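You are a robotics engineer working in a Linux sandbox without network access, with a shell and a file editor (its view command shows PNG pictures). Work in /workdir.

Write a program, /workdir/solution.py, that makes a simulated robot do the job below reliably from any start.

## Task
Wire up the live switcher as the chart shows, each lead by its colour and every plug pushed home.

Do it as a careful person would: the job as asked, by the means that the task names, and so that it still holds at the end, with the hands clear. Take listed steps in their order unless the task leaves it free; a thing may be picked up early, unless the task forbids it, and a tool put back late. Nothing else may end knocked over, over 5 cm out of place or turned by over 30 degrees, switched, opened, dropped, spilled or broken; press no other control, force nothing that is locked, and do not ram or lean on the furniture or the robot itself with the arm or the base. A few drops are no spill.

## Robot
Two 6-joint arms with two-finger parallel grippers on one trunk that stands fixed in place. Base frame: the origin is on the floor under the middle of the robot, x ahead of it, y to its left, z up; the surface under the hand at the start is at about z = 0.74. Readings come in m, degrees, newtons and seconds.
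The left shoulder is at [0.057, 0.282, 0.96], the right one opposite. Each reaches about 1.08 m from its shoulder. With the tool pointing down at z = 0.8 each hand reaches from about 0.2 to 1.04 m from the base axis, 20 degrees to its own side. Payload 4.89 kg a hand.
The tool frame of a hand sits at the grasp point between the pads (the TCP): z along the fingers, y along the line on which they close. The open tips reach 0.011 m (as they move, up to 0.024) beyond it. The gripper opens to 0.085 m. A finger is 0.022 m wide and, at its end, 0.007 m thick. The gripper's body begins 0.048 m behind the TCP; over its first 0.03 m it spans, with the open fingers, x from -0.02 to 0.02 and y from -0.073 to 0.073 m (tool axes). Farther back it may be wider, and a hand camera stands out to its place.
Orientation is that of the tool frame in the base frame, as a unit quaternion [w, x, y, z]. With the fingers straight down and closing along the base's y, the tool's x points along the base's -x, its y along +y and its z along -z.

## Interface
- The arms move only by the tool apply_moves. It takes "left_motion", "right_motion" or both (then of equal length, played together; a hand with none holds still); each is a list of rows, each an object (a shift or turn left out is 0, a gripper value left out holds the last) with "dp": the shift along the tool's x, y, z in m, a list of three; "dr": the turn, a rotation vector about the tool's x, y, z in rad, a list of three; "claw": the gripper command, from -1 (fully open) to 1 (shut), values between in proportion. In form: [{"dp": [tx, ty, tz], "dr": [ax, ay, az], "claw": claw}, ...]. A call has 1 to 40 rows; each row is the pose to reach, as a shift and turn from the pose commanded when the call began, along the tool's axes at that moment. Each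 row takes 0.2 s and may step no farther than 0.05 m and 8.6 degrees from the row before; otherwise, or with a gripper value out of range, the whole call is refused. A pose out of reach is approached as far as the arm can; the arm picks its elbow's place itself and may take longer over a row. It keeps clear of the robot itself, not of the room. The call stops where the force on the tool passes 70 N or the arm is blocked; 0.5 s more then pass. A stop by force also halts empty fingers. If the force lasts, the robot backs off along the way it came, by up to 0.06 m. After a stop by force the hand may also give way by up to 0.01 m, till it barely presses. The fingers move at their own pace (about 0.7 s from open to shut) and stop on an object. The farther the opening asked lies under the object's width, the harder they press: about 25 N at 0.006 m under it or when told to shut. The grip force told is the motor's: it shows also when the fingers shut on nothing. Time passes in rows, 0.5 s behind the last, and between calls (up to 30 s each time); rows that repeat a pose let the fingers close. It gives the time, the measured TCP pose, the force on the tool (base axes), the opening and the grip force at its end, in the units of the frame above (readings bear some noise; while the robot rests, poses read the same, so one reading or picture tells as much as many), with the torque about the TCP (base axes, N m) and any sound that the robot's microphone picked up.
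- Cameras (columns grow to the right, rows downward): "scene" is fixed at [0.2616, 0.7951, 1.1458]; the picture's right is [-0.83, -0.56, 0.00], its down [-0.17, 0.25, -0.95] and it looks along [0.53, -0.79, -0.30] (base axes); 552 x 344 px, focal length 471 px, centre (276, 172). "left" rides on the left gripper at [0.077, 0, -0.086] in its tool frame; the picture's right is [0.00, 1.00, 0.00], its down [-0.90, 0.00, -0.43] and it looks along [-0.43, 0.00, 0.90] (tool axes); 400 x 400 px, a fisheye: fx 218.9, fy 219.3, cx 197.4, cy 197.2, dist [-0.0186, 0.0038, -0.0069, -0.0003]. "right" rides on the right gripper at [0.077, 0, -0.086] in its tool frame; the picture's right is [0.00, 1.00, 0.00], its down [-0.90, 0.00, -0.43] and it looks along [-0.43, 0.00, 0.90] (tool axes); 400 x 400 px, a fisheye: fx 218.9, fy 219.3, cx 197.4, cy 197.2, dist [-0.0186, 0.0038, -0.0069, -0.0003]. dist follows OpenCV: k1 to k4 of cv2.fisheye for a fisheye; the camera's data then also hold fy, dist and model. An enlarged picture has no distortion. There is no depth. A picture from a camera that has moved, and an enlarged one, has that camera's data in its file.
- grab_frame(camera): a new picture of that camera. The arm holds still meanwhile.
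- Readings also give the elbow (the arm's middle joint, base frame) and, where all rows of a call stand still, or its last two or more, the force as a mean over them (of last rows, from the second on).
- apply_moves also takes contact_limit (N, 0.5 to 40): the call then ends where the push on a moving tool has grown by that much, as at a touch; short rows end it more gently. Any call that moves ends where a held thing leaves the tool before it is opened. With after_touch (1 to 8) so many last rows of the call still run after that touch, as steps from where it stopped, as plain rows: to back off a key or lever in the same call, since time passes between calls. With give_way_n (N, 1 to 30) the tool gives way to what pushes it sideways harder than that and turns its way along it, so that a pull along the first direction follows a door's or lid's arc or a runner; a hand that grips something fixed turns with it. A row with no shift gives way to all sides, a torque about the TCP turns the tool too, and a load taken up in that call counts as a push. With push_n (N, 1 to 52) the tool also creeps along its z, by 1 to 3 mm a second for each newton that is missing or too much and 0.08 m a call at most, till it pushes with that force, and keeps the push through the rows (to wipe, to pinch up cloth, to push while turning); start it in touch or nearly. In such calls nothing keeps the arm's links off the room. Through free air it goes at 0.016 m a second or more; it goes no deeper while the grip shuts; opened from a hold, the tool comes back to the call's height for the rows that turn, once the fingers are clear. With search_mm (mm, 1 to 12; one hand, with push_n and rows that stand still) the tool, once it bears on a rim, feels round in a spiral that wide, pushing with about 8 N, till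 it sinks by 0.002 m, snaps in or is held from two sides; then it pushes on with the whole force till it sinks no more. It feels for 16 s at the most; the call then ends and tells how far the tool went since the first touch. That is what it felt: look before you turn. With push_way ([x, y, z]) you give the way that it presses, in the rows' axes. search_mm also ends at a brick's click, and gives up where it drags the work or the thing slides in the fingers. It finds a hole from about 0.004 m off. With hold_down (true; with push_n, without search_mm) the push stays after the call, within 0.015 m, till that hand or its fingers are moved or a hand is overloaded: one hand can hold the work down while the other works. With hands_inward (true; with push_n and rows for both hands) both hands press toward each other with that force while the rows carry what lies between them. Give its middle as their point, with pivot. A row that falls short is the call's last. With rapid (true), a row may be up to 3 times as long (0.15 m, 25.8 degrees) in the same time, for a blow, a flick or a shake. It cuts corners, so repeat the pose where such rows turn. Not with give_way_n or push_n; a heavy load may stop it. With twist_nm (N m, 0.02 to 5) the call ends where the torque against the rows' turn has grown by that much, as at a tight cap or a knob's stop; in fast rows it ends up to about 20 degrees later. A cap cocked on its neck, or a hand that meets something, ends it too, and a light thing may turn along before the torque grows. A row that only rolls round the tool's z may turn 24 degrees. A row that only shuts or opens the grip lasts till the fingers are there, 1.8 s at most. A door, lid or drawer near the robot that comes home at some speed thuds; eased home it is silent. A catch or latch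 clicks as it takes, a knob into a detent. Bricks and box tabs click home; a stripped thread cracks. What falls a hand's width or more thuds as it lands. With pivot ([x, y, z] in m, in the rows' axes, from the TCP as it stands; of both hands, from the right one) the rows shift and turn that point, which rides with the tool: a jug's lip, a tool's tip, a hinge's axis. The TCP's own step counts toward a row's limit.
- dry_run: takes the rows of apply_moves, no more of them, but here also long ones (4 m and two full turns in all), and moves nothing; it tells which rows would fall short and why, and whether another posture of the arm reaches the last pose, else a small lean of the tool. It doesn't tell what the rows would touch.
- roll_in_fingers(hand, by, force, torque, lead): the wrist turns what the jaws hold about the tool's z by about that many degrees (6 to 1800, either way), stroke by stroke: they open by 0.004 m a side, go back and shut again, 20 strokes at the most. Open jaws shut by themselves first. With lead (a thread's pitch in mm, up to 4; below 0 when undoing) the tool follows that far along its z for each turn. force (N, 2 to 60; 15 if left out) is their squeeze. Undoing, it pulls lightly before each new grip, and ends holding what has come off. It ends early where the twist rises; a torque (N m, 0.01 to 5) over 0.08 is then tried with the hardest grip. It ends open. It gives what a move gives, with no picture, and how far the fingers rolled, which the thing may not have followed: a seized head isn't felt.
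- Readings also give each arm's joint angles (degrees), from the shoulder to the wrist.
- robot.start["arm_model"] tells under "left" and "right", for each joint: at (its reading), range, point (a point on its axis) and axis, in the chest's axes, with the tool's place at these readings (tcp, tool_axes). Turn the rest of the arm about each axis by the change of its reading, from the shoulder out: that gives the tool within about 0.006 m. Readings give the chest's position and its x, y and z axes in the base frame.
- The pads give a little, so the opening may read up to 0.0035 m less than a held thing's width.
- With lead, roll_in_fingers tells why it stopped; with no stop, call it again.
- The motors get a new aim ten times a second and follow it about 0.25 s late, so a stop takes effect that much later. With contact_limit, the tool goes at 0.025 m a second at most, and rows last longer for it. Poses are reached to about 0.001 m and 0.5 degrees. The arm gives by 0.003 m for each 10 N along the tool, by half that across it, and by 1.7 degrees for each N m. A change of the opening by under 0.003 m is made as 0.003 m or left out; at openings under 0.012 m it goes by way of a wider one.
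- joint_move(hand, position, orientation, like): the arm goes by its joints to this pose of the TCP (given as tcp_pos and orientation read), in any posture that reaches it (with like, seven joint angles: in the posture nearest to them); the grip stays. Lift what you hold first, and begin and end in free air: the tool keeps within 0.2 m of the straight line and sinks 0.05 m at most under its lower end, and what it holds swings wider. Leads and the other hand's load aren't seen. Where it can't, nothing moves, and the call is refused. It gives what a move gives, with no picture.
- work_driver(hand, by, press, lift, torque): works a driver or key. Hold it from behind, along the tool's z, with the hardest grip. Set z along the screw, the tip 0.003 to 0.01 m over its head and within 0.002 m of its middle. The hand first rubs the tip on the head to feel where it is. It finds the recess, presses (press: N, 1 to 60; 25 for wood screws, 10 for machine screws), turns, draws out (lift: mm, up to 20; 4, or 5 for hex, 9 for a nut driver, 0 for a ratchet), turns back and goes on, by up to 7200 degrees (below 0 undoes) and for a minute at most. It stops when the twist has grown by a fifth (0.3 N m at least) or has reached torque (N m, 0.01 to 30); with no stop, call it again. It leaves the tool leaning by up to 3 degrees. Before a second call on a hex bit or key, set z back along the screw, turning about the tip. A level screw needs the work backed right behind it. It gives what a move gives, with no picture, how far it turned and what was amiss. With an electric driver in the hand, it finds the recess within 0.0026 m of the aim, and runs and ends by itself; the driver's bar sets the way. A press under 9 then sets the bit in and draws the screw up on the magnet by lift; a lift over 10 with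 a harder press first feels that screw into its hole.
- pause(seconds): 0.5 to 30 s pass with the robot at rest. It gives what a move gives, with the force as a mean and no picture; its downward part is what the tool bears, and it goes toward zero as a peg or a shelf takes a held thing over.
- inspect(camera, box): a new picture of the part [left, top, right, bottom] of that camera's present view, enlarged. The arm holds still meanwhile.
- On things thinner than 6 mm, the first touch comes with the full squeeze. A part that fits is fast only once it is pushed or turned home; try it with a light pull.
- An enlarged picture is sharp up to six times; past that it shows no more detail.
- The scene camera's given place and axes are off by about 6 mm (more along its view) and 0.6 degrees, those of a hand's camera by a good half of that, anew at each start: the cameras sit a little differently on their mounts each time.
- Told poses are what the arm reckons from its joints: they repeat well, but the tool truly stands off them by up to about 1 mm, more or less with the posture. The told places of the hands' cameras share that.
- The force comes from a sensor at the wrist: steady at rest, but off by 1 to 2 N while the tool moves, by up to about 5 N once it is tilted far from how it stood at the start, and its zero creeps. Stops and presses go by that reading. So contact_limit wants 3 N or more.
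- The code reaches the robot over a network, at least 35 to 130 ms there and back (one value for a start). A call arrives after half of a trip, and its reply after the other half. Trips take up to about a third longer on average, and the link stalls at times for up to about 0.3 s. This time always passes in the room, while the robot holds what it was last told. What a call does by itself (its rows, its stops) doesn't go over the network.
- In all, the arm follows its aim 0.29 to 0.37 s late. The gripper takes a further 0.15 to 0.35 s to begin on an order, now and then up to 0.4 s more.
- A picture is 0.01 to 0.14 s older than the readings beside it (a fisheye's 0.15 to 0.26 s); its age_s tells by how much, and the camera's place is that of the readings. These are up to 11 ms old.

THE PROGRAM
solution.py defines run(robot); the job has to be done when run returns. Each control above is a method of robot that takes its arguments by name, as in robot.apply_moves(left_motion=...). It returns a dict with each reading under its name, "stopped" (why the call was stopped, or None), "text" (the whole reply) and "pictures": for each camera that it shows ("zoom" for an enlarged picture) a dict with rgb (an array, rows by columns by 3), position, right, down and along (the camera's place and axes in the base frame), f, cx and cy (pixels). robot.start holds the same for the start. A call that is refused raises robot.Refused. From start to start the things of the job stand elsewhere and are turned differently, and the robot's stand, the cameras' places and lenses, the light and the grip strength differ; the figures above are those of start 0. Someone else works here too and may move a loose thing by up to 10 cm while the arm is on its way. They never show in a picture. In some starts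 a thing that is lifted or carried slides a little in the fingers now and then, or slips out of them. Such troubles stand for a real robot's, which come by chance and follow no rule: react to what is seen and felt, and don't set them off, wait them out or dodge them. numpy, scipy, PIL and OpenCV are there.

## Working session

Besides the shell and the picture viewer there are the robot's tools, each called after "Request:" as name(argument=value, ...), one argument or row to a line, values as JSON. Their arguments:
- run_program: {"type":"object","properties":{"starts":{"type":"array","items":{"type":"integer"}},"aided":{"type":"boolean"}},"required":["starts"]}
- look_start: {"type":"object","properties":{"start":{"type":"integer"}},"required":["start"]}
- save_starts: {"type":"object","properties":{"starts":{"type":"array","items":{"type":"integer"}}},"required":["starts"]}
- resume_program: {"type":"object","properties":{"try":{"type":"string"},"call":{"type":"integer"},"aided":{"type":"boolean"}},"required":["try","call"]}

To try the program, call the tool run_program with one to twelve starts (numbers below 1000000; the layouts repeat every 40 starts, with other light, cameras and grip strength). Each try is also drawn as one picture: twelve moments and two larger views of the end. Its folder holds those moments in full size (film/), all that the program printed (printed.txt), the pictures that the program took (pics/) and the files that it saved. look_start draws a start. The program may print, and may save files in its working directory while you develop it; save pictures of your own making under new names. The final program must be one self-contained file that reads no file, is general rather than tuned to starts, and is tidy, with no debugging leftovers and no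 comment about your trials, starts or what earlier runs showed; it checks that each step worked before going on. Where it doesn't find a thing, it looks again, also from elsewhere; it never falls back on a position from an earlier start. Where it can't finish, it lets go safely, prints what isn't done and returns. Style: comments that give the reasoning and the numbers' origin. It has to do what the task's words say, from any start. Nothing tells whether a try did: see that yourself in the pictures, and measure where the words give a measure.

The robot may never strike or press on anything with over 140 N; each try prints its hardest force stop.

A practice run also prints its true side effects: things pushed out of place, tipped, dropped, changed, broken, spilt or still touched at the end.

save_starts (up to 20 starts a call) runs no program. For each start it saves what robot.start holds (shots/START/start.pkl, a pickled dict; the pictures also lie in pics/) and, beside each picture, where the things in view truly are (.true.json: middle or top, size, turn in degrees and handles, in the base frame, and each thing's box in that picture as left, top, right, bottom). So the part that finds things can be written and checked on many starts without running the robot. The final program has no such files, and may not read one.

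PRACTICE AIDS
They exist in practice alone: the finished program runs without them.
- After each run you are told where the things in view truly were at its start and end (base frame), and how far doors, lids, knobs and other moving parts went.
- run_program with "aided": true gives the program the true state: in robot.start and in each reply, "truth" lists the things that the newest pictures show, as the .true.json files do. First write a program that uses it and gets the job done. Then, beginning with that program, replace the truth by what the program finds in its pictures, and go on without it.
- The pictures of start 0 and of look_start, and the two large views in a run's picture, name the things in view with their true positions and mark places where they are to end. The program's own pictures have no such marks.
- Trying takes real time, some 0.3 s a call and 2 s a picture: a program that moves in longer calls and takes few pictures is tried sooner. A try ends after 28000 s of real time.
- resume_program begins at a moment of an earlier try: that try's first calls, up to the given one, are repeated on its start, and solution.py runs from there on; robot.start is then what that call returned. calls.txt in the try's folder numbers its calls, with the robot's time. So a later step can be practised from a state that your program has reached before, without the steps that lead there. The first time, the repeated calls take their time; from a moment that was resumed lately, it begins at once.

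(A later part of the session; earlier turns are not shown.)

```bash
cd /workdir && ls && wc -l src/*.py dev/*.py && cat src/00*.py src/10_geom.py
```

```text
build.py
data.py
dbg.py
dev
g1.py
lib0.py
mont.py
off.pkl
patches.pkl
pics
runs
shots
solution.py
src
start0
sv.py
t1.py
t10.py
t11.py
t2.py
t3.py
t4.py
t5.py
t6.py
t7.py
t8.py
t9.py
v
  177 src/10_geom.py
  206 src/20_things.py
   63 src/30_sockets.py
   70 src/40_reading.py
   85 src/50_hand.py
  335 src/60_job.py
   31 dev/collect.py
   61 dev/log.py
   17 dev/tol.py
 1045 total
from dataclasses import dataclass

import cv2
import numpy as np
from scipy import ndimage
from scipy.spatial.transform import Rotation

UP = np.array([0.0, 0.0, 1.0])


# ---------------------------------------------------------------- geometry

def turn(axis, degrees):
    return Rotation.from_euler(axis, degrees, degrees=True).as_matrix()


def heading(degrees):
    return turn("z", degrees)[:, 0]


def tool_axes(yaw, lean):
    """Fingers down and closing across `yaw`, their tips swung ahead by `lean`."""
    return turn("z", yaw) @ turn("y", -lean) @ np.diag([-1.0, 1.0, -1.0])


class Pose:
    """A frame: origin p, axes in the columns of R."""

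    def __init__(self, p, R=np.eye(3)):
        self.p, self.R = np.array(p, float), np.array(R, float)

    def __call__(self, points):
        return np.asarray(points) @ self.R.T + self.p

    def __mul__(self, other):
        return Pose(self(other.p), self.R @ other.R)

    def inverse(self):
        return Pose(-self.R.T @ self.p, self.R.T)

    def shifted(self, by):
        return Pose(self.p + by, self.R)

    def nudged(self, six):
        """Shifted and turned along its own axes."""
        return self * Pose(six[:3], Rotation.from_rotvec(six[3:6]).as_matrix())

    @property
    def yaw(self):
        return np.degrees(np.arctan2(self.R[1, 0], self.R[0, 0]))


def gap_between(a, b):
    """Distance (m) and angle (degrees) from one pose to another."""
    return np.linalg.norm(a.p - b.p), np.degrees(Rotation.from_matrix(a.R.T @ b.R).magnitude())


def grid(*ranges):
    """All combinations of the given coordinates; the last axis holds the point."""
    return np.stack(np.meshgrid(*ranges, indexing="ij"), -1).squeeze()


class View:
    """A picture with its camera. `shift` corrects the told place of the camera."""

    def __init__(self, picture, shift=0.0):
        self.rgb = picture["rgb"].astype(np.float32)
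        self.place = np.array(picture["position"]) + shift
        self.axes = np.array([picture[k] for k in ("right", "down", "along")])
        self.focal = np.array([picture["f"], picture.get("fy", picture["f"])])
        self.centre = np.array([picture["cx"], picture["cy"]]) - 0.5    # pixel middles are whole
        self.dist = picture["dist"] if picture.get("model") == "fisheye" else None

    @property
    def pose(self):
        return Pose(self.place, Rotation.from_matrix(self.axes.T).as_matrix())

    def project(self, points):
        seen = (np.asarray(points) - self.place) @ self.axes.T
        if self.dist is None:
            return self.centre + self.focal * seen[..., :2] / np.maximum(seen[..., 2:], 1e-3)
        radius = np.linalg.norm(seen[..., :2], axis=-1, keepdims=True) + 1e-9
        angle = np.arctan2(radius, seen[..., 2:])
        bent = angle * (1 + sum(k * angle ** (2 * i + 2) for i, k in enumerate(self.dist)))
        return self.centre + self.focal * seen[..., :2] * bent / radius

    def ray(self, pixel):
        """Direction of sight through pixels of an enlarged (undistorted) picture."""
        return (np.asarray(pixel) - self.centre) / self.focal @ self.axes[:2] + self.axes[2]

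    def on_level(self, pixel, z):
        ray = self.ray(pixel)
        return self.place + ray * (z - self.place[2]) / ray[..., 2:]

    def scale(self, point):
        """Pixels per metre at a point."""
        return self.focal[0] / ((point - self.place) @ self.axes[2])

    def shows(self, pixels):
        return np.all((pixels >= 0) & (pixels <= np.array(self.rgb.shape[1::-1]) - 1), axis=-1)

    def look_up(self, image, points):
        return sample(image, self.project(points))


def sample(image, pixels):
    """Bilinear values at pixel positions; the border's value outside the image."""
    where = [pixels[..., 1], pixels[..., 0]]
    if image.ndim == 2:
        return ndimage.map_coordinates(image, where, order=1, mode="nearest")
    return np.stack([sample(image[..., c], pixels) for c in range(image.shape[2])], -1)


def blur(image, sigma):
    return cv2.GaussianBlur(image, (0, 0), sigma)


# ---------------------------------------------------------------- fitting outlines

def edge_offsets(image, pixels, normals, reach):
    """Where along each normal the image falls most steeply, and by how much it falls."""
    steps = np.arange(-reach - 3, reach + 3.01, 0.5)
    tangents = normals[:, ::-1] * [1, -1]
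    line = pixels[:, None] + steps[:, None] * normals[:, None]
    profile = np.mean([sample(image, line + k * tangents[:, None]) for k in (-1.5, 0, 1.5)], 0)
    slope = -ndimage.gaussian_filter1d(profile, 2.0, axis=1, order=1, mode="nearest")
    # Of two like edges the one nearer to the expected place wins.
    best = 6 + np.argmax((slope * (1 - 0.4 * (steps / (reach + 3)) ** 2))[:, 6:-6], axis=1)
    rows = np.arange(len(pixels))
    before, at, after = (slope[rows, best + k] for k in (-1, 0, 1))
    between = np.clip(0.5 * (after - before) / np.maximum(2 * at - before - after, 1e-9), -1, 1)
    fall = profile[rows, best - 6] - profile[rows, best + 6]
    return steps[best] + 0.5 * between, np.where((at >= before) & (at >= after), fall, 0)


def fit_pose(view, image, outline, guess, spread, reaches, least_fall):
    """Moves a model until its outline lies on the edges in `image`.

    `outline(view, pose)` gives points of the model and the picture directions in which the image
    should fall there. `spread` is how far the guess may be off, in the model's own axes (3 x m,
    3 x rad); `reaches` (m) are the shrinking distances within which edges are sought. Gives the
    pose and the share of the outline that lies on an edge.
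    """
    scale, x, share = view.scale(guess.p), np.zeros(6), 0.0
    for reach in reaches:
        points, normals = outline(view, guess.nudged(x))
        pixels = view.project(guess.nudged(x)(points))
        offsets, fall = edge_offsets(image, pixels, normals, max(reach * scale, 2.0))
        good = (fall > least_fall) & view.shows(pixels)
        if good.sum() < 8:
            return guess.nudged(x), 0.0
        edges = pixels + offsets[:, None] * normals

        def misses(six):
            return np.sum((view.project(guess.nudged(six)(points)) - edges) * normals, 1)[good]

        tolerance = max(reach * scale / 4, 0.6)
        slopes = np.stack([(misses(x + d) - misses(x)) / 1e-5 for d in 1e-5 * np.eye(6)], 1)
        for _ in range(5):
            miss = misses(x)
            # Neighbouring points err alike, so each counts as if it were three tolerances unsure.
            weight = 1 / (1 + (miss / tolerance) ** 2) ** 2 / (3 * tolerance) ** 2
            prior = 1 / np.square(spread)
            x = x - np.linalg.solve(slopes.T * weight @ slopes + np.diag(prior),
                                    slopes.T @ (weight * miss) + prior * x)
        share = np.sum(np.abs(misses(x)) < max(1.2, 0.0003 * scale)) / len(points)
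    return guess.nudged(x), share


def along_segments(view, pose, starts, ends, spacing):
    """Points on line segments of a model, with their directions turned a quarter in the picture."""
    points, normals = [], []
    for a, b, along in zip(starts, ends, view.project(pose(ends)) - view.project(pose(starts))):
        count = max(1, round(np.linalg.norm(b - a) / spacing))
        points.append(a + (np.arange(count)[:, None] + 0.5) / count * (b - a))
        normals.append(np.tile([along[1], -along[0]] / (np.linalg.norm(along) + 1e-9), (count, 1)))
    return np.vstack(points), np.vstack(normals)cat: 'src/00*.py': No such file or directory
```

```bash
cd /workdir && cat src/20_things.py src/30_sockets.py
```

```text
# ---------------------------------------------------------------- the kit

@dataclass(frozen=True)
class Kind:
    """Sizes (m) of one kind of plug and of its hole, as measured in enlarged pictures."""
    width: float
    height: float
    length: float       # of the coloured body; a plug's frame sits in its middle, x to the tip
    tip: float          # the metal part, which goes in whole
    hole: tuple
    round: bool = False

    @property
    def nose(self):
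        return self.length / 2 + self.tip


HDMI = Kind(0.020, 0.012, 0.032, 0.009, (0.0152, 0.0057))
USB = Kind(0.0168, 0.010, 0.032, 0.009, (0.0132, 0.0057))
JACK = Kind(0.014, 0.014, 0.033, 0.029, (0.00755, 0.00755), round=True)
FULL_OPENING = 0.085
BOOT = 0.010                    # the cone between a plug's body and its cord
PLATE = (0.028, 0.018)          # the light plate round each hole
SOCKET_HEIGHT = 0.040           # above the desk
SOCKET_PITCH = 0.042            # on the switcher

# The words that the kit can carry. Which socket goes to which, and by what colour, is read anew.
PORTS = {"MIC": JACK, "PHONES": JACK, "CAM 1": HDMI, "CAM 2": HDMI, "OUT": HDMI, "USB": USB}
LABELS = [*PORTS, "IN"]
# A small device has one socket, in the middle of its face: (kind, label, width of the face).
DEVICES = {"CAMERA OUT": (HDMI, "OUT", 0.13), "MICROPHONE OUT": (JACK, "OUT", 0.085),
           "MONITOR IN": (HDMI, "IN", 0.13), "RECORDER USB": (USB, "USB", 0.10)}

# A lead's hue is its direction in the plane of (log red/green, log blue/green) once the desk's
# own colour is divided out: (direction, half width in degrees, least strength that counts).
HUES = {"yellow": (-76, 17, 0.30), "orange": (-44, 17, 0.38),
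        "green": (-133, 32, 0.20), "blue": (125, 40, 0.17)}


def tint(rgb, desk_colour, colour):
    """How strongly each pixel has a lead's colour; 1 is the least that counts."""
    direction, half_width, least = HUES[colour]
    level = np.log(blur(rgb, 0.7) / desk_colour + 0.15)       # the offset quiets dark, noisy pixels
    red, blue = level[..., 0] - level[..., 1], level[..., 2] - level[..., 1]
    off = np.abs((np.degrees(np.arctan2(blue, red)) - direction + 180) % 360 - 180)
    return np.hypot(red, blue) / least * np.clip((half_width + 5 - off) / 10, 0, 1)


def ring(x, half_y, half_z, count=24):
    angle = np.linspace(0, 2 * np.pi, count, endpoint=False)
    return np.stack([np.full(count, x), half_y * np.cos(angle), half_z * np.sin(angle)], 1)


def body_points(kind):
    """Points whose hull is a plug's body. Its edges are rounded by about 1.3 mm."""
    rounding = 0.0013
    ball = grid([-1, 0, 1], [-1, 0, 1], [-1, 0, 1]).reshape(-1, 3)
    ball = rounding * ball / np.maximum(np.linalg.norm(ball, axis=1, keepdims=True), 1)
    half = np.array([kind.length, kind.width, kind.height]) / 2 - rounding
    if kind.round:
        core = np.vstack([ring(side * half[0], half[1], half[2]) for side in (-1, 1)])
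    else:
        core = grid([-1, 1], [-1, 1], [-1, 1]).reshape(-1, 3) * half
    return (core[:, None] + ball).reshape(-1, 3)


def boot_points(kind, margin=0.0):
    back = -kind.length / 2
    return np.vstack([ring(back, 0.004 + margin, 0.004 + margin),
                      ring(back - BOOT - 5 * margin, 0.003 + margin, 0.003 + margin)])


def hull(view, pose, points):
    """The points on a convex part's outline, in the order that makes normals point outward."""
    pixels = view.project(pose(points)).astype(np.float32)
    return points[cv2.convexHull(pixels, returnPoints=False).ravel()]


def inside(pixels, polygon):
    polygon = polygon.astype(np.float32)
    return np.array([cv2.pointPolygonTest(polygon, (float(u), float(v)), False) > 0
                     for u, v in pixels])


def plug_outline(kind):
    """The outline of body and boot, without the stretches where one runs into the other."""
    body, boot, cord = body_points(kind), boot_points(kind), boot_points(kind, 0.0012)

    def outline(view, pose):
        def rim(part, cover):
            corners = hull(view, pose, part)
            points, normals = along_segments(view, pose, corners, np.roll(corners, -1, 0), 0.001)
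            free = ~inside(view.project(pose(points)), view.project(pose(hull(view, pose, cover))))
            return points[free], normals[free]

        points, normals = rim(body, cord)
        more, more_normals = rim(boot, body * 1.1)
        flank = np.abs(more[:, 0] + kind.length / 2 + BOOT / 2) < 0.45 * BOOT
        return np.vstack([points, more[flank]]), np.vstack([normals, more_normals[flank]])

    return outline


# ---------------------------------------------------------------- where a hand's camera sits

def pad_outline(gap):
    """The far edge and the tip edge of both pads' inner faces, in the open tool's frame."""
    starts, ends = [], []
    for side in (-1, 1):
        y = side * gap / 2
        for a, b in (([-0.011, y, -0.018], [-0.011, y, 0.006]), ([-0.006, y, 0.011], [0.006, y, 0.011])):
            starts.append(b if side < 0 else a)
            ends.append(a if side < 0 else b)
    return lambda view, pose: along_segments(view, pose, np.array(starts), np.array(ends), 0.0007)


def camera_offset(view, tool, gap):
    """The camera's true place less its told one (tool axes), from the dark pads over the desk."""
    darkness = -np.log(blur(view.rgb.mean(2), 0.8) + 40)
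    outline = pad_outline(gap)
    points, normals = outline(view, tool)
    steps = np.arange(-0.013, 0.0131, 0.001)        # well over three times the mounts' stated scatter
    shifts = grid(steps, steps, steps).reshape(-1, 3)
    pixels = view.project(tool(points + shifts[:, None]))
    fall = sample(darkness, pixels - 2.5 * normals) - sample(darkness, pixels + 2.5 * normals)
    guess = tool * Pose(shifts[np.argmax(np.clip(fall, -0.2, 0.4).sum(1))])
    found, share = fit_pose(view, -view.rgb.mean(2), outline, guess, [0.003] * 3 + [1e-6] * 3,
                            (0.001, 0.0006, 0.0004), 12)
    return -tool.inverse()(found.p), share


# ---------------------------------------------------------------- finding plugs

def plug_spots(view, image, kind, desk):
    """Where a lead swells to a plug's size, with bare desk on both sides: (score, place), best first."""
    cell = 0.0015
    places = grid(view.place[0] + np.arange(-0.15, 0.36, cell),
                  view.place[1] + np.arange(-0.36, 0.36, cell), [desk + kind.height / 2])
    shown = view.shows(view.project(places))
    lead = np.where(shown, np.clip(view.look_up(image, places) - 0.6, 0, 1), 1).astype(np.float32)
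    around, score = grid(cell * np.arange(-18, 19), cell * np.arange(-18, 19), [0.0]), 0.0
    for yaw in range(0, 180, 15):
        along, across, _ = np.moveaxis(around @ turn("z", yaw), -1, 0)

        def strip(middle, width):
            mask = np.float32((np.abs(along) < 0.45 * kind.length) & (np.abs(across - middle) < width / 2))
            return cv2.filter2D(lead, -1, mask / mask.sum())

        beside = kind.width / 2 + 0.008
        flanks = np.minimum(strip(0.3 * kind.width, 0.004), strip(-0.3 * kind.width, 0.004))
        score = np.maximum(score, flanks - np.maximum(strip(beside, 0.005), strip(-beside, 0.005)))
    score = blur(score, 1.0)
    peaks = (score == ndimage.maximum_filter(score, 25)) & (score > 0.5) & shown     # a cord scores 0.4
    return sorted(zip(score[peaks], places[peaks]), key=lambda spot: -spot[0])


def find_lying_plug(view, image, kind, near, desk, within=0.012):
    """The pose of a plug on the desk near a place, from an enlarged picture's tint image."""
    coloured = blur(np.clip(2 * image - 1.5, 0, 1), 1.0)
    outline, steps = plug_outline(kind), np.arange(-within, within + 1e-4, 0.0015)
    shifts = grid(steps, steps, [0.0]).reshape(-1, 3)
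    band, trials = 0.0016 * view.scale(near), []
    for roll in (0,) if kind.round else (0, 90):
        z = desk + (kind.width if roll else kind.height) / 2
        for yaw in range(0, 360, 8):
            pose = Pose([near[0], near[1], z], turn("z", yaw) @ turn("x", roll))
            points, normals = (a[::2] for a in outline(view, pose))
            pixels = view.project(pose(points) + shifts[:, None])
            score = np.mean(sample(coloured, pixels - band * normals)
                            - sample(coloured, pixels + band * normals), 1)
            trials.append((score.max(), roll, pose.shifted(shifts[score.argmax()])))
    trials.sort(key=lambda trial: -trial[0])
    fits = [refit_lying_plug(view, image, kind, pose) for _, _, pose in trials[:4]]
    return max(fits, key=lambda fit: fit[1])


def refit_lying_plug(view, image, kind, guess):
    # A plug that rests on a cord stands a few millimetres higher and tips by a few degrees.
    spread = [0.004, 0.004, 0.002, 1e-6 if kind.round else 0.05, 0.06, 0.15]
    if abs(guess.R[2, 1]) > 0.7:
        spread = [0.004, 0.002, 0.004, 0.05, 0.15, 0.06]
    return fit_pose(view, np.minimum(image, 1.8), plug_outline(kind), guess, spread,
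                    (0.003, 0.002, 0.001, 0.0006), 0.4)


def held_plug(view, image, kind, tool, expected):
    """A plug's pose in the tool's frame. Between the pads it can only slide and tip."""
    outline, trials = plug_outline(kind), []
    coloured = blur(np.clip(2 * image - 1.5, 0, 1), 1.0)
    steps = np.arange(-0.012, 0.0121, 0.0015)
    shifts = grid(steps, [0.0], steps).reshape(-1, 3)
    band = 0.0012 * view.scale(tool.p)
    for tipped in np.radians(np.arange(-30, 31, 5)):
        pose = tool * expected.nudged([0, 0, 0, 0, tipped, 0])
        points, normals = outline(view, pose)
        pixels = view.project(pose(points + shifts[:, None]))
        score = np.mean(sample(coloured, pixels - band * normals)
                        - sample(coloured, pixels + band * normals), 1)
        score -= 3 * np.linalg.norm(shifts, axis=1) + 0.2 * abs(tipped)      # no slip is likeliest
        trials.append((score.max(), pose * Pose(shifts[score.argmax()])))
    spread = [0.003, 0.0007, 0.003, 1e-6 if kind.round else 0.01, 0.06, 0.015]
    pose, share = fit_pose(view, np.minimum(image, 1.8), outline, max(trials, key=lambda t: t[0])[1],
                           spread, (0.002, 0.001, 0.0006, 0.0004), 0.4)
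    return tool.inverse() * pose, share


# ---------------------------------------------------------------- finding sockets
# A socket's frame sits in the mouth of its hole, x pointing in.

def hole_rim(kind, grown=0.0):
    """Corners of a hole's rim, in order round it."""
    half_y, half_z = np.array(kind.hole) / 2 + grown
    if kind.round:
        return ring(0.0, half_y, half_z, 16)
    return np.array([[0, half_y, half_z], [0, -half_y, half_z], [0, -half_y, -half_z], [0, half_y, -half_z]])


def hole_outline(kind):
    rim = hole_rim(kind)
    return lambda view, pose: along_segments(view, pose, rim, np.roll(rim, -1, 0), 0.0007)


def hole_contrast(view, kind, places, yaw=0.0):
    """How much lighter (log) the plate is than the hole, if a socket were at each place."""
    light = np.log(blur(view.rgb.mean(2), max(0.6, 0.0005 * view.scale(places.reshape(-1, 3).mean(0)))) + 8)

    def levels(points):
        return view.look_up(light, places[..., None, :] + points @ turn("z", yaw).T)

    hole = levels(np.vstack([hole_rim(kind, -0.0018), [0, 0, 0]]))
    frame = hole_rim(kind, 0.0026)
    plate = levels(frame if kind.round else np.vstack([frame, (frame + np.roll(frame, 1, 0)) / 2]))
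    return plate.min(-1) - hole.max(-1)


def socket_spots(view, desk):
    """Dark holes in light plates at socket height: (contrast, place, kind), the clearest first."""
    places = grid(view.place[0] + np.arange(0.14, 0.5, 0.0015),
                  view.place[1] + np.arange(-0.2, 0.2, 0.001), [desk + SOCKET_HEIGHT])
    kinds = (HDMI, JACK)                # at this distance a USB hole looks like an HDMI one
    contrasts = np.array([hole_contrast(view, kind, places) for kind in kinds])
    best = contrasts.max(0) * view.shows(view.project(places))
    peaks = (best == ndimage.maximum_filter(best, 19)) & (best > 0.15)
    spots = zip(best[peaks], places[peaks], [kinds[k] for k in contrasts.argmax(0)[peaks]])
    return sorted(spots, key=lambda spot: -spot[0])


def face_yaw(view, place):
    """The turn of a device's face: that at which its level edges line up best."""
    light = np.log(blur(view.rgb.mean(2), 0.8) + 20)
    face = grid([0.0], np.arange(-0.034, 0.0341, 0.001), np.arange(-SOCKET_HEIGHT - 0.004, 0.034, 0.0004))
    yaws = np.arange(-30, 30.1, 0.5)
    sharpness = [np.sum(np.diff(view.look_up(light, Pose(place, turn("z", yaw))(face)).mean(0)) ** 2)
                 for yaw in yaws]
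    return yaws[np.argmax(ndimage.gaussian_filter1d(sharpness, 1.5))]


def fit_socket(view, kind, guess, within):
    """The pose of the socket near a guess, and the share of its rim that is seen there."""
    steps = np.arange(-within, within + 1e-4, 0.0007)
    places = guess(grid(1.5 * steps, steps, [0.0]))
    contrast = hole_contrast(view, kind, places, guess.yaw)
    if contrast.max() < 0.1:
        return guess, 0.0
    guess = Pose(places.reshape(-1, 3)[contrast.argmax()], guess.R)
    return fit_pose(view, -np.log(view.rgb.mean(2) + 30), hole_outline(kind), guess,
                    [0.005, 0.005, 1e-6, 1e-6, 1e-6, 1e-6], (0.0015, 0.001, 0.0006), 0.06)
```

```bash
cd /workdir && cat src/50_hand.py src/60_job.py
```

```text
# ---------------------------------------------------------------- a hand with its camera

class Trouble(Exception):
    """A step did not work; the message says what was seen or felt."""


class Hand:
    def __init__(self, robot, side):
        self.robot, self.side = robot, side
        self.outward = 1 if side == "left" else -1
        self.heard_snap = False
        self.take(robot.start)
        # The start's picture and pose tell where any point falls in this camera at any later pose.
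        self.lens, self.lens_pose = View(robot.start["pictures"][side]), self.pose
        self.camera_shift, self.desk_colour = np.zeros(3), None

    def take(self, reply):
        w, x, y, z = reply[self.side + "_orientation"]
        self.pose = Pose(reply[self.side + "_tcp_pos"], Rotation.from_quat([x, y, z, w]).as_matrix())
        self.gap = reply[self.side + "_finger_gap"]
        self.force = np.array(reply[self.side + "_wrist_force"])
        self.stopped = reply.get("stopped")
        self.heard_snap |= any("heard" in line and "snap" in line
                               for line in reply.get("text", "").splitlines())

    def play(self, rows, **options):
        self.take(self.robot.apply_moves(**{self.side + "_motion": rows}, **options))
        return not self.stopped

    def move(self, *targets, opening=None, pace=0.035, **options):
        """Straight lines through the poses, `pace` metres a row; False if it was stopped."""
        path = [self.pose]
        for target in targets:
            start = path[-1]
            distance, angle = gap_between(start, target)
            spin = Rotation.from_matrix(start.R.T @ target.R).as_rotvec()
            count = int(max(distance / pace, angle / 7)) + 1
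            path += [Pose(start.p + share * (target.p - start.p),
                          start.R @ Rotation.from_rotvec(share * spin).as_matrix())
                     for share in np.arange(1, count + 1) / count]
        grip = {} if opening is None else {"claw": 1 - 2 * opening / FULL_OPENING}
        for first in range(1, len(path), 37):
            steps = [self.pose.inverse() * pose for pose in path[first:first + 37]]
            rows = [{"dp": step.p.tolist(), "dr": Rotation.from_matrix(step.R).as_rotvec().tolist(), **grip}
                    for step in steps]
            if not self.play(rows + rows[-1:] * 3, **options):      # the repeats let the arm settle
                return False
        return True

    def go(self, *targets, **options):
        """A move through what should be free air."""
        if not self.move(*targets, **options):
            raise Trouble(f"the {self.side} hand was stopped: {self.stopped}")
        if gap_between(self.pose, targets[-1])[0] > 0.002:
            self.take(self.robot.pause(seconds=0.6))
            self.move(targets[-1], **options)
        distance, angle = gap_between(self.pose, targets[-1])
        if distance > 0.008 or angle > 4:
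            raise Trouble(f"the {self.side} hand fell short of its aim by {distance:.3f} m, {angle:.0f} degrees")

    def grip(self, opening):
        self.play([{"claw": 1 - 2 * opening / FULL_OPENING}] * 3)

    def picture(self, call, name, **options):
        """A picture taken at rest: a fisheye's is 0.2 s older than the place told with it."""
        for _ in range(3):
            before = self.pose
            picture = call(camera=self.side, **options)["pictures"][name]
            self.pose = View(picture).pose * self.lens.pose.inverse() * self.lens_pose
            if gap_between(before, self.pose)[0] < 0.0004:
                break
        return View(picture, self.pose.R @ self.camera_shift)

    def look_around(self):
        return self.picture(self.robot.grab_frame, self.side)

    def look(self, point, radius):
        """An enlarged picture of what lies within `radius` of a point."""
        point = (self.lens_pose * self.pose.inverse())(point - self.pose.R @ self.camera_shift)
        half = np.clip(self.lens.focal[0] * radius / np.linalg.norm(point - self.lens.place), 22, 130)
        middle = np.clip(self.lens.project(point), half, np.array(self.lens.rgb.shape[1::-1]) - half)
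        box = np.round(np.r_[middle - half, middle + half]).astype(int)
        return self.picture(self.robot.inspect, "zoom", box=box.tolist())


# ---------------------------------------------------------------- the job

DESK = 0.74             # as told; each grasp feels its true height
TIP_REACH = 0.0238      # of the fingertips beyond the TCP, with the jaws 0.03 m open or less
LEAN = 15               # keeps the wrist back from the devices and shows plug and hole together


@dataclass
class Socket:
    kind: Kind
    pose: Pose
    half_width: float   # of the piece of face that belongs to it
    plugged: bool = False


def hand_points(opening):
    """The outside of fingers, body and camera in the tool's frame."""
    back = np.array([0, 0.01, 0.02, 0.03, 0.0375, 0.045, 0.051, 0.07, 0.087, 0.11, 0.15, 0.25])
    wide = np.r_[opening / 2 + np.array([7, 9, 11, 14, 16, 30, 32]) / 1000, 0.058, 0.064, 0.06, 0.045, 0.045]
    deep = np.interp(back, [0.0375, 0.05, 0.09, 0.11], [0.011, 0.02, 0.02, 0.04])
    corners = grid([-1, 0, 1], [-1, -0.7, -0.4, 0.4, 0.7, 1], [0.0]).reshape(-1, 3)
    points = [corners * [x, y, 0] + [0, 0, TIP_REACH - z] for x, y, z in zip(deep, wide, back)]
    return np.vstack([*points, 0.022 * grid([-1, 1], [-1, 1], [-1, 1]).reshape(-1, 3) + [0.077, 0, -0.086]])


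def gripping(place, yaw, lean, tips_at):
    """The tool's pose with `place` (x, y) between the fingertips, their lowest edge at `tips_at`."""
    axes = tool_axes(yaw, lean)
    tcp = np.array([place[0], place[1], 0.0]) - (TIP_REACH - 0.003) * axes[:, 2]
    tcp[2] = tips_at + TIP_REACH * np.cos(np.radians(lean)) + 0.009 * np.sin(np.radians(abs(lean)))
    return Pose(tcp, axes)


class Job:
    def __init__(self, robot):
        self.hands = [Hand(robot, "left"), Hand(robot, "right")]
        self.sockets = {}       # by the name that the chart uses
        self.leads = {}         # colour: the names of its two sockets
        self.spots = {}         # colour: where its loose plugs were last seen

    # ------------------------------------------------------------ getting about

    def hand_for(self, y):
        return self.hands[0 if y > 0 else 1]

    @property
    def middle(self):
        """The middle of the switcher's row of sockets."""
        return np.mean([s.pose.p for name, s in self.sockets.items() if name.startswith("SWITCHER")], 0)

    def home(self, hand):
        """High and to its own side, with half of the desk in view and the other hand's way free."""
        return Pose([self.middle[0] - 0.14, self.middle[1] + 0.25 * hand.outward, DESK + 0.22], tool_axes(0, 15))

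    def travel(self, hand, target, opening=None):
        """Takes an empty hand to a pose, keeping above the leads and in front of the devices."""
        other = self.hands[hand is self.hands[0]]
        if abs(other.pose.p[1] - target.p[1]) < 0.3:
            aside = Pose([0.6, target.p[1] + 0.36 * other.outward, DESK + 0.24], tool_axes(0, LEAN))
            other.go(aside)
        height = DESK + 0.11
        way = [pose.shifted(UP * (height - pose.p[2])) for pose in (hand.pose, target) if pose.p[2] < height]
        hand.go(*way, target, opening=opening)

    def room_for(self, tool, opening):
        """The hand's least distance from devices and plugged plugs, on its way straight down to here."""
        points, room = tool(hand_points(opening)), np.inf
        for socket in self.sockets.values():
            x, y, z = socket.pose.inverse()(points).T
            room = min(room, np.maximum(-x, np.abs(y) - socket.half_width).min())
            if socket.plugged:
                beyond = [-x - socket.kind.length - BOOT, np.abs(y) - socket.kind.width / 2, z - socket.kind.height / 2]
                room = min(room, np.max(beyond, 0).min())
        return room

    # ------------------------------------------------------------ looking the job over

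    def calibrate(self, hand):
        """Finds how the camera sits on its mount, and what the desk's colour is to it."""
        best = 0.0
        for y in (0.25, 0.35, 0.18):
            hand.go(Pose([0.64, y * hand.outward, DESK + 0.12], tool_axes(0, 0)), opening=FULL_OPENING)
            view = hand.look(hand.pose.p, 0.055)
            offset, share = camera_offset(view, hand.pose, hand.gap)
            if share > best:
                best, hand.camera_shift = share, hand.camera_shift + offset
                patch = grid(np.arange(0.69, 0.78, 0.003), hand.pose.p[1] + np.arange(-0.05, 0.05, 0.003), [DESK])
                hand.desk_colour = np.median(view.look_up(view.rgb, patch).reshape(-1, 3), 0)
            if share > 0.6:
                return
        if best < 0.3:
            raise Trouble(f"the {hand.side} camera doesn't show its fingers clearly")

    def sockets_in_view(self, hand, found):
        """Adds the labelled holes ahead of a hand to `found` as (label, round, pose)."""
        view = hand.look([hand.pose.p[0] + 0.18, hand.pose.p[1], DESK + 0.05], 0.2)
        for contrast, place, kind in socket_spots(view, DESK)[:14]:
            # Whatever shows behind a known hole is print on its device.
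            known = any(abs(place[1] - pose.p[1]) < 0.02 + 0.7 * (place[0] - pose.p[0] - 0.015) * (place[0] - pose.p[0] > 0.025)
                        and place[0] > pose.p[0] - 0.02 for _, _, pose in found)
            if known or contrast < 0.2:
                continue
            close = hand.look(place, 0.05)
            pose, share = fit_socket(close, kind, Pose(place, turn("z", face_yaw(close, place))), 0.003)
            label = read_label(close, pose) if share > 0.5 else None
            if label:
                found.append((label, kind.round, pose))

    def name_sockets(self, found):
        """Holes that stand in a row are the switcher's; a lone one belongs to a small device."""
        named = {}
        for label, is_round, pose in found:
            in_row = any(abs(np.linalg.norm(other.p - pose.p) - SOCKET_PITCH) < 0.012 for _, _, other in found)
            if in_row and label in PORTS and PORTS[label].round == is_round:
                named["SWITCHER " + label] = Socket(PORTS[label], pose, 0.026)
            for name, (kind, word, width) in DEVICES.items():
                if not in_row and word == label and kind.round == is_round:
                    named[name] = Socket(kind, pose, width / 2)
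        return named

    def find_sockets(self):
        """Looks along the row of devices, from other places again until every socket is known."""
        found = []
        for x, sideways in ((0.68, (0.12, 0.38)), (0.70, (0.0, 0.25, 0.5)), (0.64, (0.06, 0.31, 0.56))):
            for hand in self.hands:
                for y in sideways:
                    self.travel(hand, Pose([x, y * hand.outward, DESK + 0.18], tool_axes(0, 38)), FULL_OPENING)
                    self.sockets_in_view(hand, found)
            self.sockets = self.name_sockets(found)
            if len(self.sockets) == len(PORTS) + len(DEVICES):
                return
        if not any(name.startswith("SWITCHER") for name in self.sockets):
            raise Trouble("the switcher wasn't found")

    def read_chart(self):
        """The chart stands behind the switcher: a row is a device, a coloured bar and a port."""
        for hand, aside, back in ((1, 0.0, 0.13), (0, 0.0, 0.13), (1, -0.06, 0.18), (0, 0.06, 0.18)):
            hand, board = self.hands[hand], self.middle + [0.27, 0, 0.09]
            self.travel(hand, Pose(self.middle + [-back, aside, 0.25], tool_axes(0, 60)), FULL_OPENING)
            view = hand.look(board, 0.26)
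            for colour in [colour for colour in HUES if colour not in self.leads]:
                ray = view.ray(chart_bar(view, colour))
                bar = view.place + ray * (board[0] - view.place[0]) / ray[0]
                # The boxes' middles lie 0.1 m to either side of the bar's.
                device = read_box(hand.look(bar + [0, 0.1, 0], 0.115), colour, DEVICES)
                port = read_box(hand.look(bar - [0, 0.1, 0], 0.115), colour, ["SWITCHER " + p for p in PORTS])
                if device and port and DEVICES[device][0] is PORTS[port.removeprefix("SWITCHER ")]:
                    self.leads[colour] = (device, port)
                    print(f"chart: {device} - {colour} - {port}")
            if len(self.leads) == len(HUES):
                return

    # ------------------------------------------------------------ choosing what to do next

    def kind_of(self, colour):
        return DEVICES[self.leads[colour][0]][0]

    def open_ends(self, colour):
        """A lead's sockets that still wait for it, from right to left."""
        waiting = [self.sockets[name] for name in self.leads[colour] if name in self.sockets]
        return sorted((socket for socket in waiting if not socket.plugged), key=lambda socket: socket.pose.p[1])

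    def on_free_desk(self, place):
        local = [(socket.pose.inverse()(place), socket) for socket in self.sockets.values()]
        return place[0] < self.middle[0] + 0.15 and all(x < 0 or abs(y) > s.half_width for (x, y, _), s in local)

    def survey(self, shift=0.0):
        """Finds the loose plugs of every lead, each with the camera that is nearer to it."""
        self.spots = {colour: [] for colour in self.leads if self.open_ends(colour)}
        for hand in self.hands:
            self.travel(hand, self.home(hand).shifted(shift), FULL_OPENING)
        for hand in self.hands:
            view = hand.look_around()
            for colour, spots in self.spots.items():
                image = tint(view.rgb, hand.desk_colour, colour)
                for score, place in plug_spots(view, image, self.kind_of(colour), DESK):
                    fresh = all(np.linalg.norm(place - plug.p) > 0.02 for plug in spots)
                    own_half = (place[1] - self.middle[1]) * hand.outward > -0.05
                    if fresh and own_half and self.on_free_desk(place) and len(spots) < len(self.open_ends(colour)):
                        close = hand.look(place, 0.05)
                        plug, share = find_lying_plug(close, tint(close.rgb, hand.desk_colour, colour),
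                                                      self.kind_of(colour), place, DESK)
                        if share > 0.55:
                            spots.append(plug)

    def options(self):
        """Pairs of plug and socket, the one that disturbs the rest least first."""
        options, lying = [], [plug for plugs in self.spots.values() for plug in plugs]
        for colour, plugs in self.spots.items():
            ends = self.open_ends(colour)
            span = abs(np.subtract(*(self.sockets[name].pose.p[1] for name in self.leads[colour])))
            if len(plugs) == len(ends):
                pairs = zip(sorted(plugs, key=lambda plug: plug.p[1]), ends)
            else:
                pairs = [(plug, min(ends, key=lambda end: abs(end.pose.p[1] - plug.p[1]))) for plug in plugs]
            for plug, socket in pairs:
                ahead = [socket.pose.inverse()(other.p) for other in lying if other is not plug]
                buried = sum(x > -0.09 and abs(y) < 0.045 for x, y, _ in ahead)
                options.append((2 * span + 0.0 * buried + abs(plug.p[1] - socket.pose.p[1]), colour, plug, socket))
        return [option[1:] for option in sorted(options, key=lambda option: option[0])]

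    # ------------------------------------------------------------ taking a plug

    def plan_grasp(self, plug, kind):
        """The tool's pose on a lying plug, or None if the hand has no room there."""
        opening = kind.width + 0.012
        for lean in (LEAN, 25, 35):
            tool = gripping(plug([-0.002, 0, 0]), plug.yaw, lean, DESK)
            if abs(plug.yaw) < 120 and self.room_for(tool, opening) > 0.004:
                return tool
        return None

    def pick(self, hand, colour, plug):
        """Takes a lying plug and lifts it; gives its pose in the tool's frame."""
        kind = self.kind_of(colour)
        opening = kind.width + 0.012
        self.travel(hand, self.plan_grasp(plug, kind).shifted(0.085 * UP), opening)
        view = hand.look(plug.p, 0.055)
        plug, share = find_lying_plug(view, tint(view.rgb, hand.desk_colour, colour), kind, plug.p, DESK)
        tool = self.plan_grasp(plug, kind)
        if share < 0.5 or tool is None:
            raise Trouble(f"the {colour} plug isn't where it was")
        hand.go(tool.shifted(0.05 * UP))
        hand.move(tool.shifted(-0.003 * UP), pace=0.005, contact_limit=4)
        short = hand.pose.p[2] - tool.p[2]
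        if short > 0.0065:
            raise Trouble(f"the fingers met something {short:.3f} m above the desk")
        hand.move(tool.shifted((short + 0.0015) * UP))
        hand.grip(0)
        # The pads give, so the opening may read up to 0.0035 m too little.
        if not -0.0035 < hand.gap - kind.width < 0.002:
            raise Trouble(f"the jaws shut to {hand.gap:.4f} m, which isn't the {colour} plug's width")
        # Shutting has centred the plug and lined it up with the pads.
        held = hand.pose.inverse() * plug
        tipped = np.degrees(np.arctan2(held.R[2, 0], -held.R[0, 0]))
        return Pose(held.p * [1, 0, 1], turn("y", tipped) @ np.diag([-1.0, 1.0, -1.0]))

    def carry(self, hand, *targets):
        """Slowly, and stopping before a caught cord pulls hard enough to shift a device (9 N)."""
        hand.go(*targets, pace=0.01, contact_limit=8)

    # ------------------------------------------------------------ plugging in

    def see_held(self, hand, colour, held, view):
        kind = self.kind_of(colour)
        held, share = held_plug(view, tint(view.rgb, hand.desk_colour, colour), kind, hand.pose, held)
        if share < 0.4 or hand.gap < kind.width - 0.004:
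            raise Trouble(f"the {colour} plug is no longer between the fingers")
        return held

    def insert(self, hand, colour, socket, held):
        kind = socket.kind

        def facing(distance):
            """The tool's pose with the plug's tip so far in front of the hole."""
            return socket.pose * Pose([-distance - kind.nose, 0, 0]) * held.inverse()

        height = DESK + 0.09        # the fingertips pass over plugged plugs
        front = facing(0.03)
        self.carry(hand, *(pose.shifted(UP * (height - pose.p[2])) for pose in (hand.pose, front)), front)
        for _ in range(4):
            view = hand.look(hand.pose(held([0.02, 0, 0])), 0.04)
            held = self.see_held(hand, colour, held, view)
            pose, share = fit_socket(view, kind, socket.pose, 0.007)
            if share < 0.5:
                raise Trouble("the socket isn't where it was")
            socket.pose = pose
            distance, angle = gap_between(hand.pose, facing(0.022))
            if distance < 0.002 and angle < 2:
                break
            self.carry(hand, facing(0.022))
        hand.move(facing(0.004), pace=0.005, contact_limit=4)
        hand.move(facing(0.003), contact_limit=4)
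        hand.heard_snap = False
        hand.move(facing(-0.002), pace=0.002, contact_limit=3)
        for _ in range(3):
            if hand.heard_snap:
                break
            way = hand.pose.R.T @ socket.pose.R[:, 0]
            hand.play([{}] * 10, push_n=25, push_way=way.tolist(), search_mm=3)
        if not hand.heard_snap:
            hand.move(hand.pose.shifted(-(kind.tip + 0.015) * socket.pose.R[:, 0]), pace=0.005, contact_limit=8)
            raise Trouble(f"the {colour} plug didn't snap home")
        # A light device slides back under the push; the plug tells where its socket is now.
        socket.pose = Pose((hand.pose * held)([kind.length / 2, 0, 0]), socket.pose.R)
        socket.plugged = True
        self.let_go(hand)

    def let_go(self, hand):
        hand.grip(min(hand.gap + 0.011, FULL_OPENING))
        hand.move(hand.pose.shifted(0.065 * UP - 0.015 * heading(0)), pace=0.02)

    def lay_down(self, hand):
        """Puts what a hand holds on the desk, away from the devices, and lifts the hand clear."""
        if 0.003 < hand.gap < 0.0235 and hand.pose.p[2] > DESK + 0.04:
            place = [min(hand.pose.p[0], self.middle[0] - 0.11), hand.pose.p[1]]
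            down = gripping(place, 0, LEAN, DESK + 0.001)
            hand.move(down.shifted(UP * (hand.pose.p[2] - down.p[2])), pace=0.01, contact_limit=8)
            hand.move(hand.pose.shifted(UP * (down.p[2] - hand.pose.p[2])), pace=0.005, contact_limit=4)
        self.let_go(hand)

    def step(self):
        self.survey()
        for colour, plug, socket in self.options():
            if self.plan_grasp(plug, socket.kind) is None:
                continue
            hand = self.hand_for((plug.p[1] + socket.pose.p[1]) / 2)
            try:
                self.insert(hand, colour, socket, self.pick(hand, colour, plug))
            except Trouble:
                self.lay_down(hand)
                raise
            return
        raise Trouble("no plug can be taken")

    def work(self):
        for hand in self.hands:
            self.calibrate(hand)
        self.find_sockets()
        self.read_chart()
        troubles = 0
        while troubles < 4 and any(self.open_ends(colour) for colour in self.leads):
            try:
                self.step()
            except Trouble as trouble:
                troubles += 1
                print("again:", trouble)
        for hand in self.hands:
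            self.travel(hand, self.home(hand), FULL_OPENING)


def run(robot):
    Job(robot).work()
```

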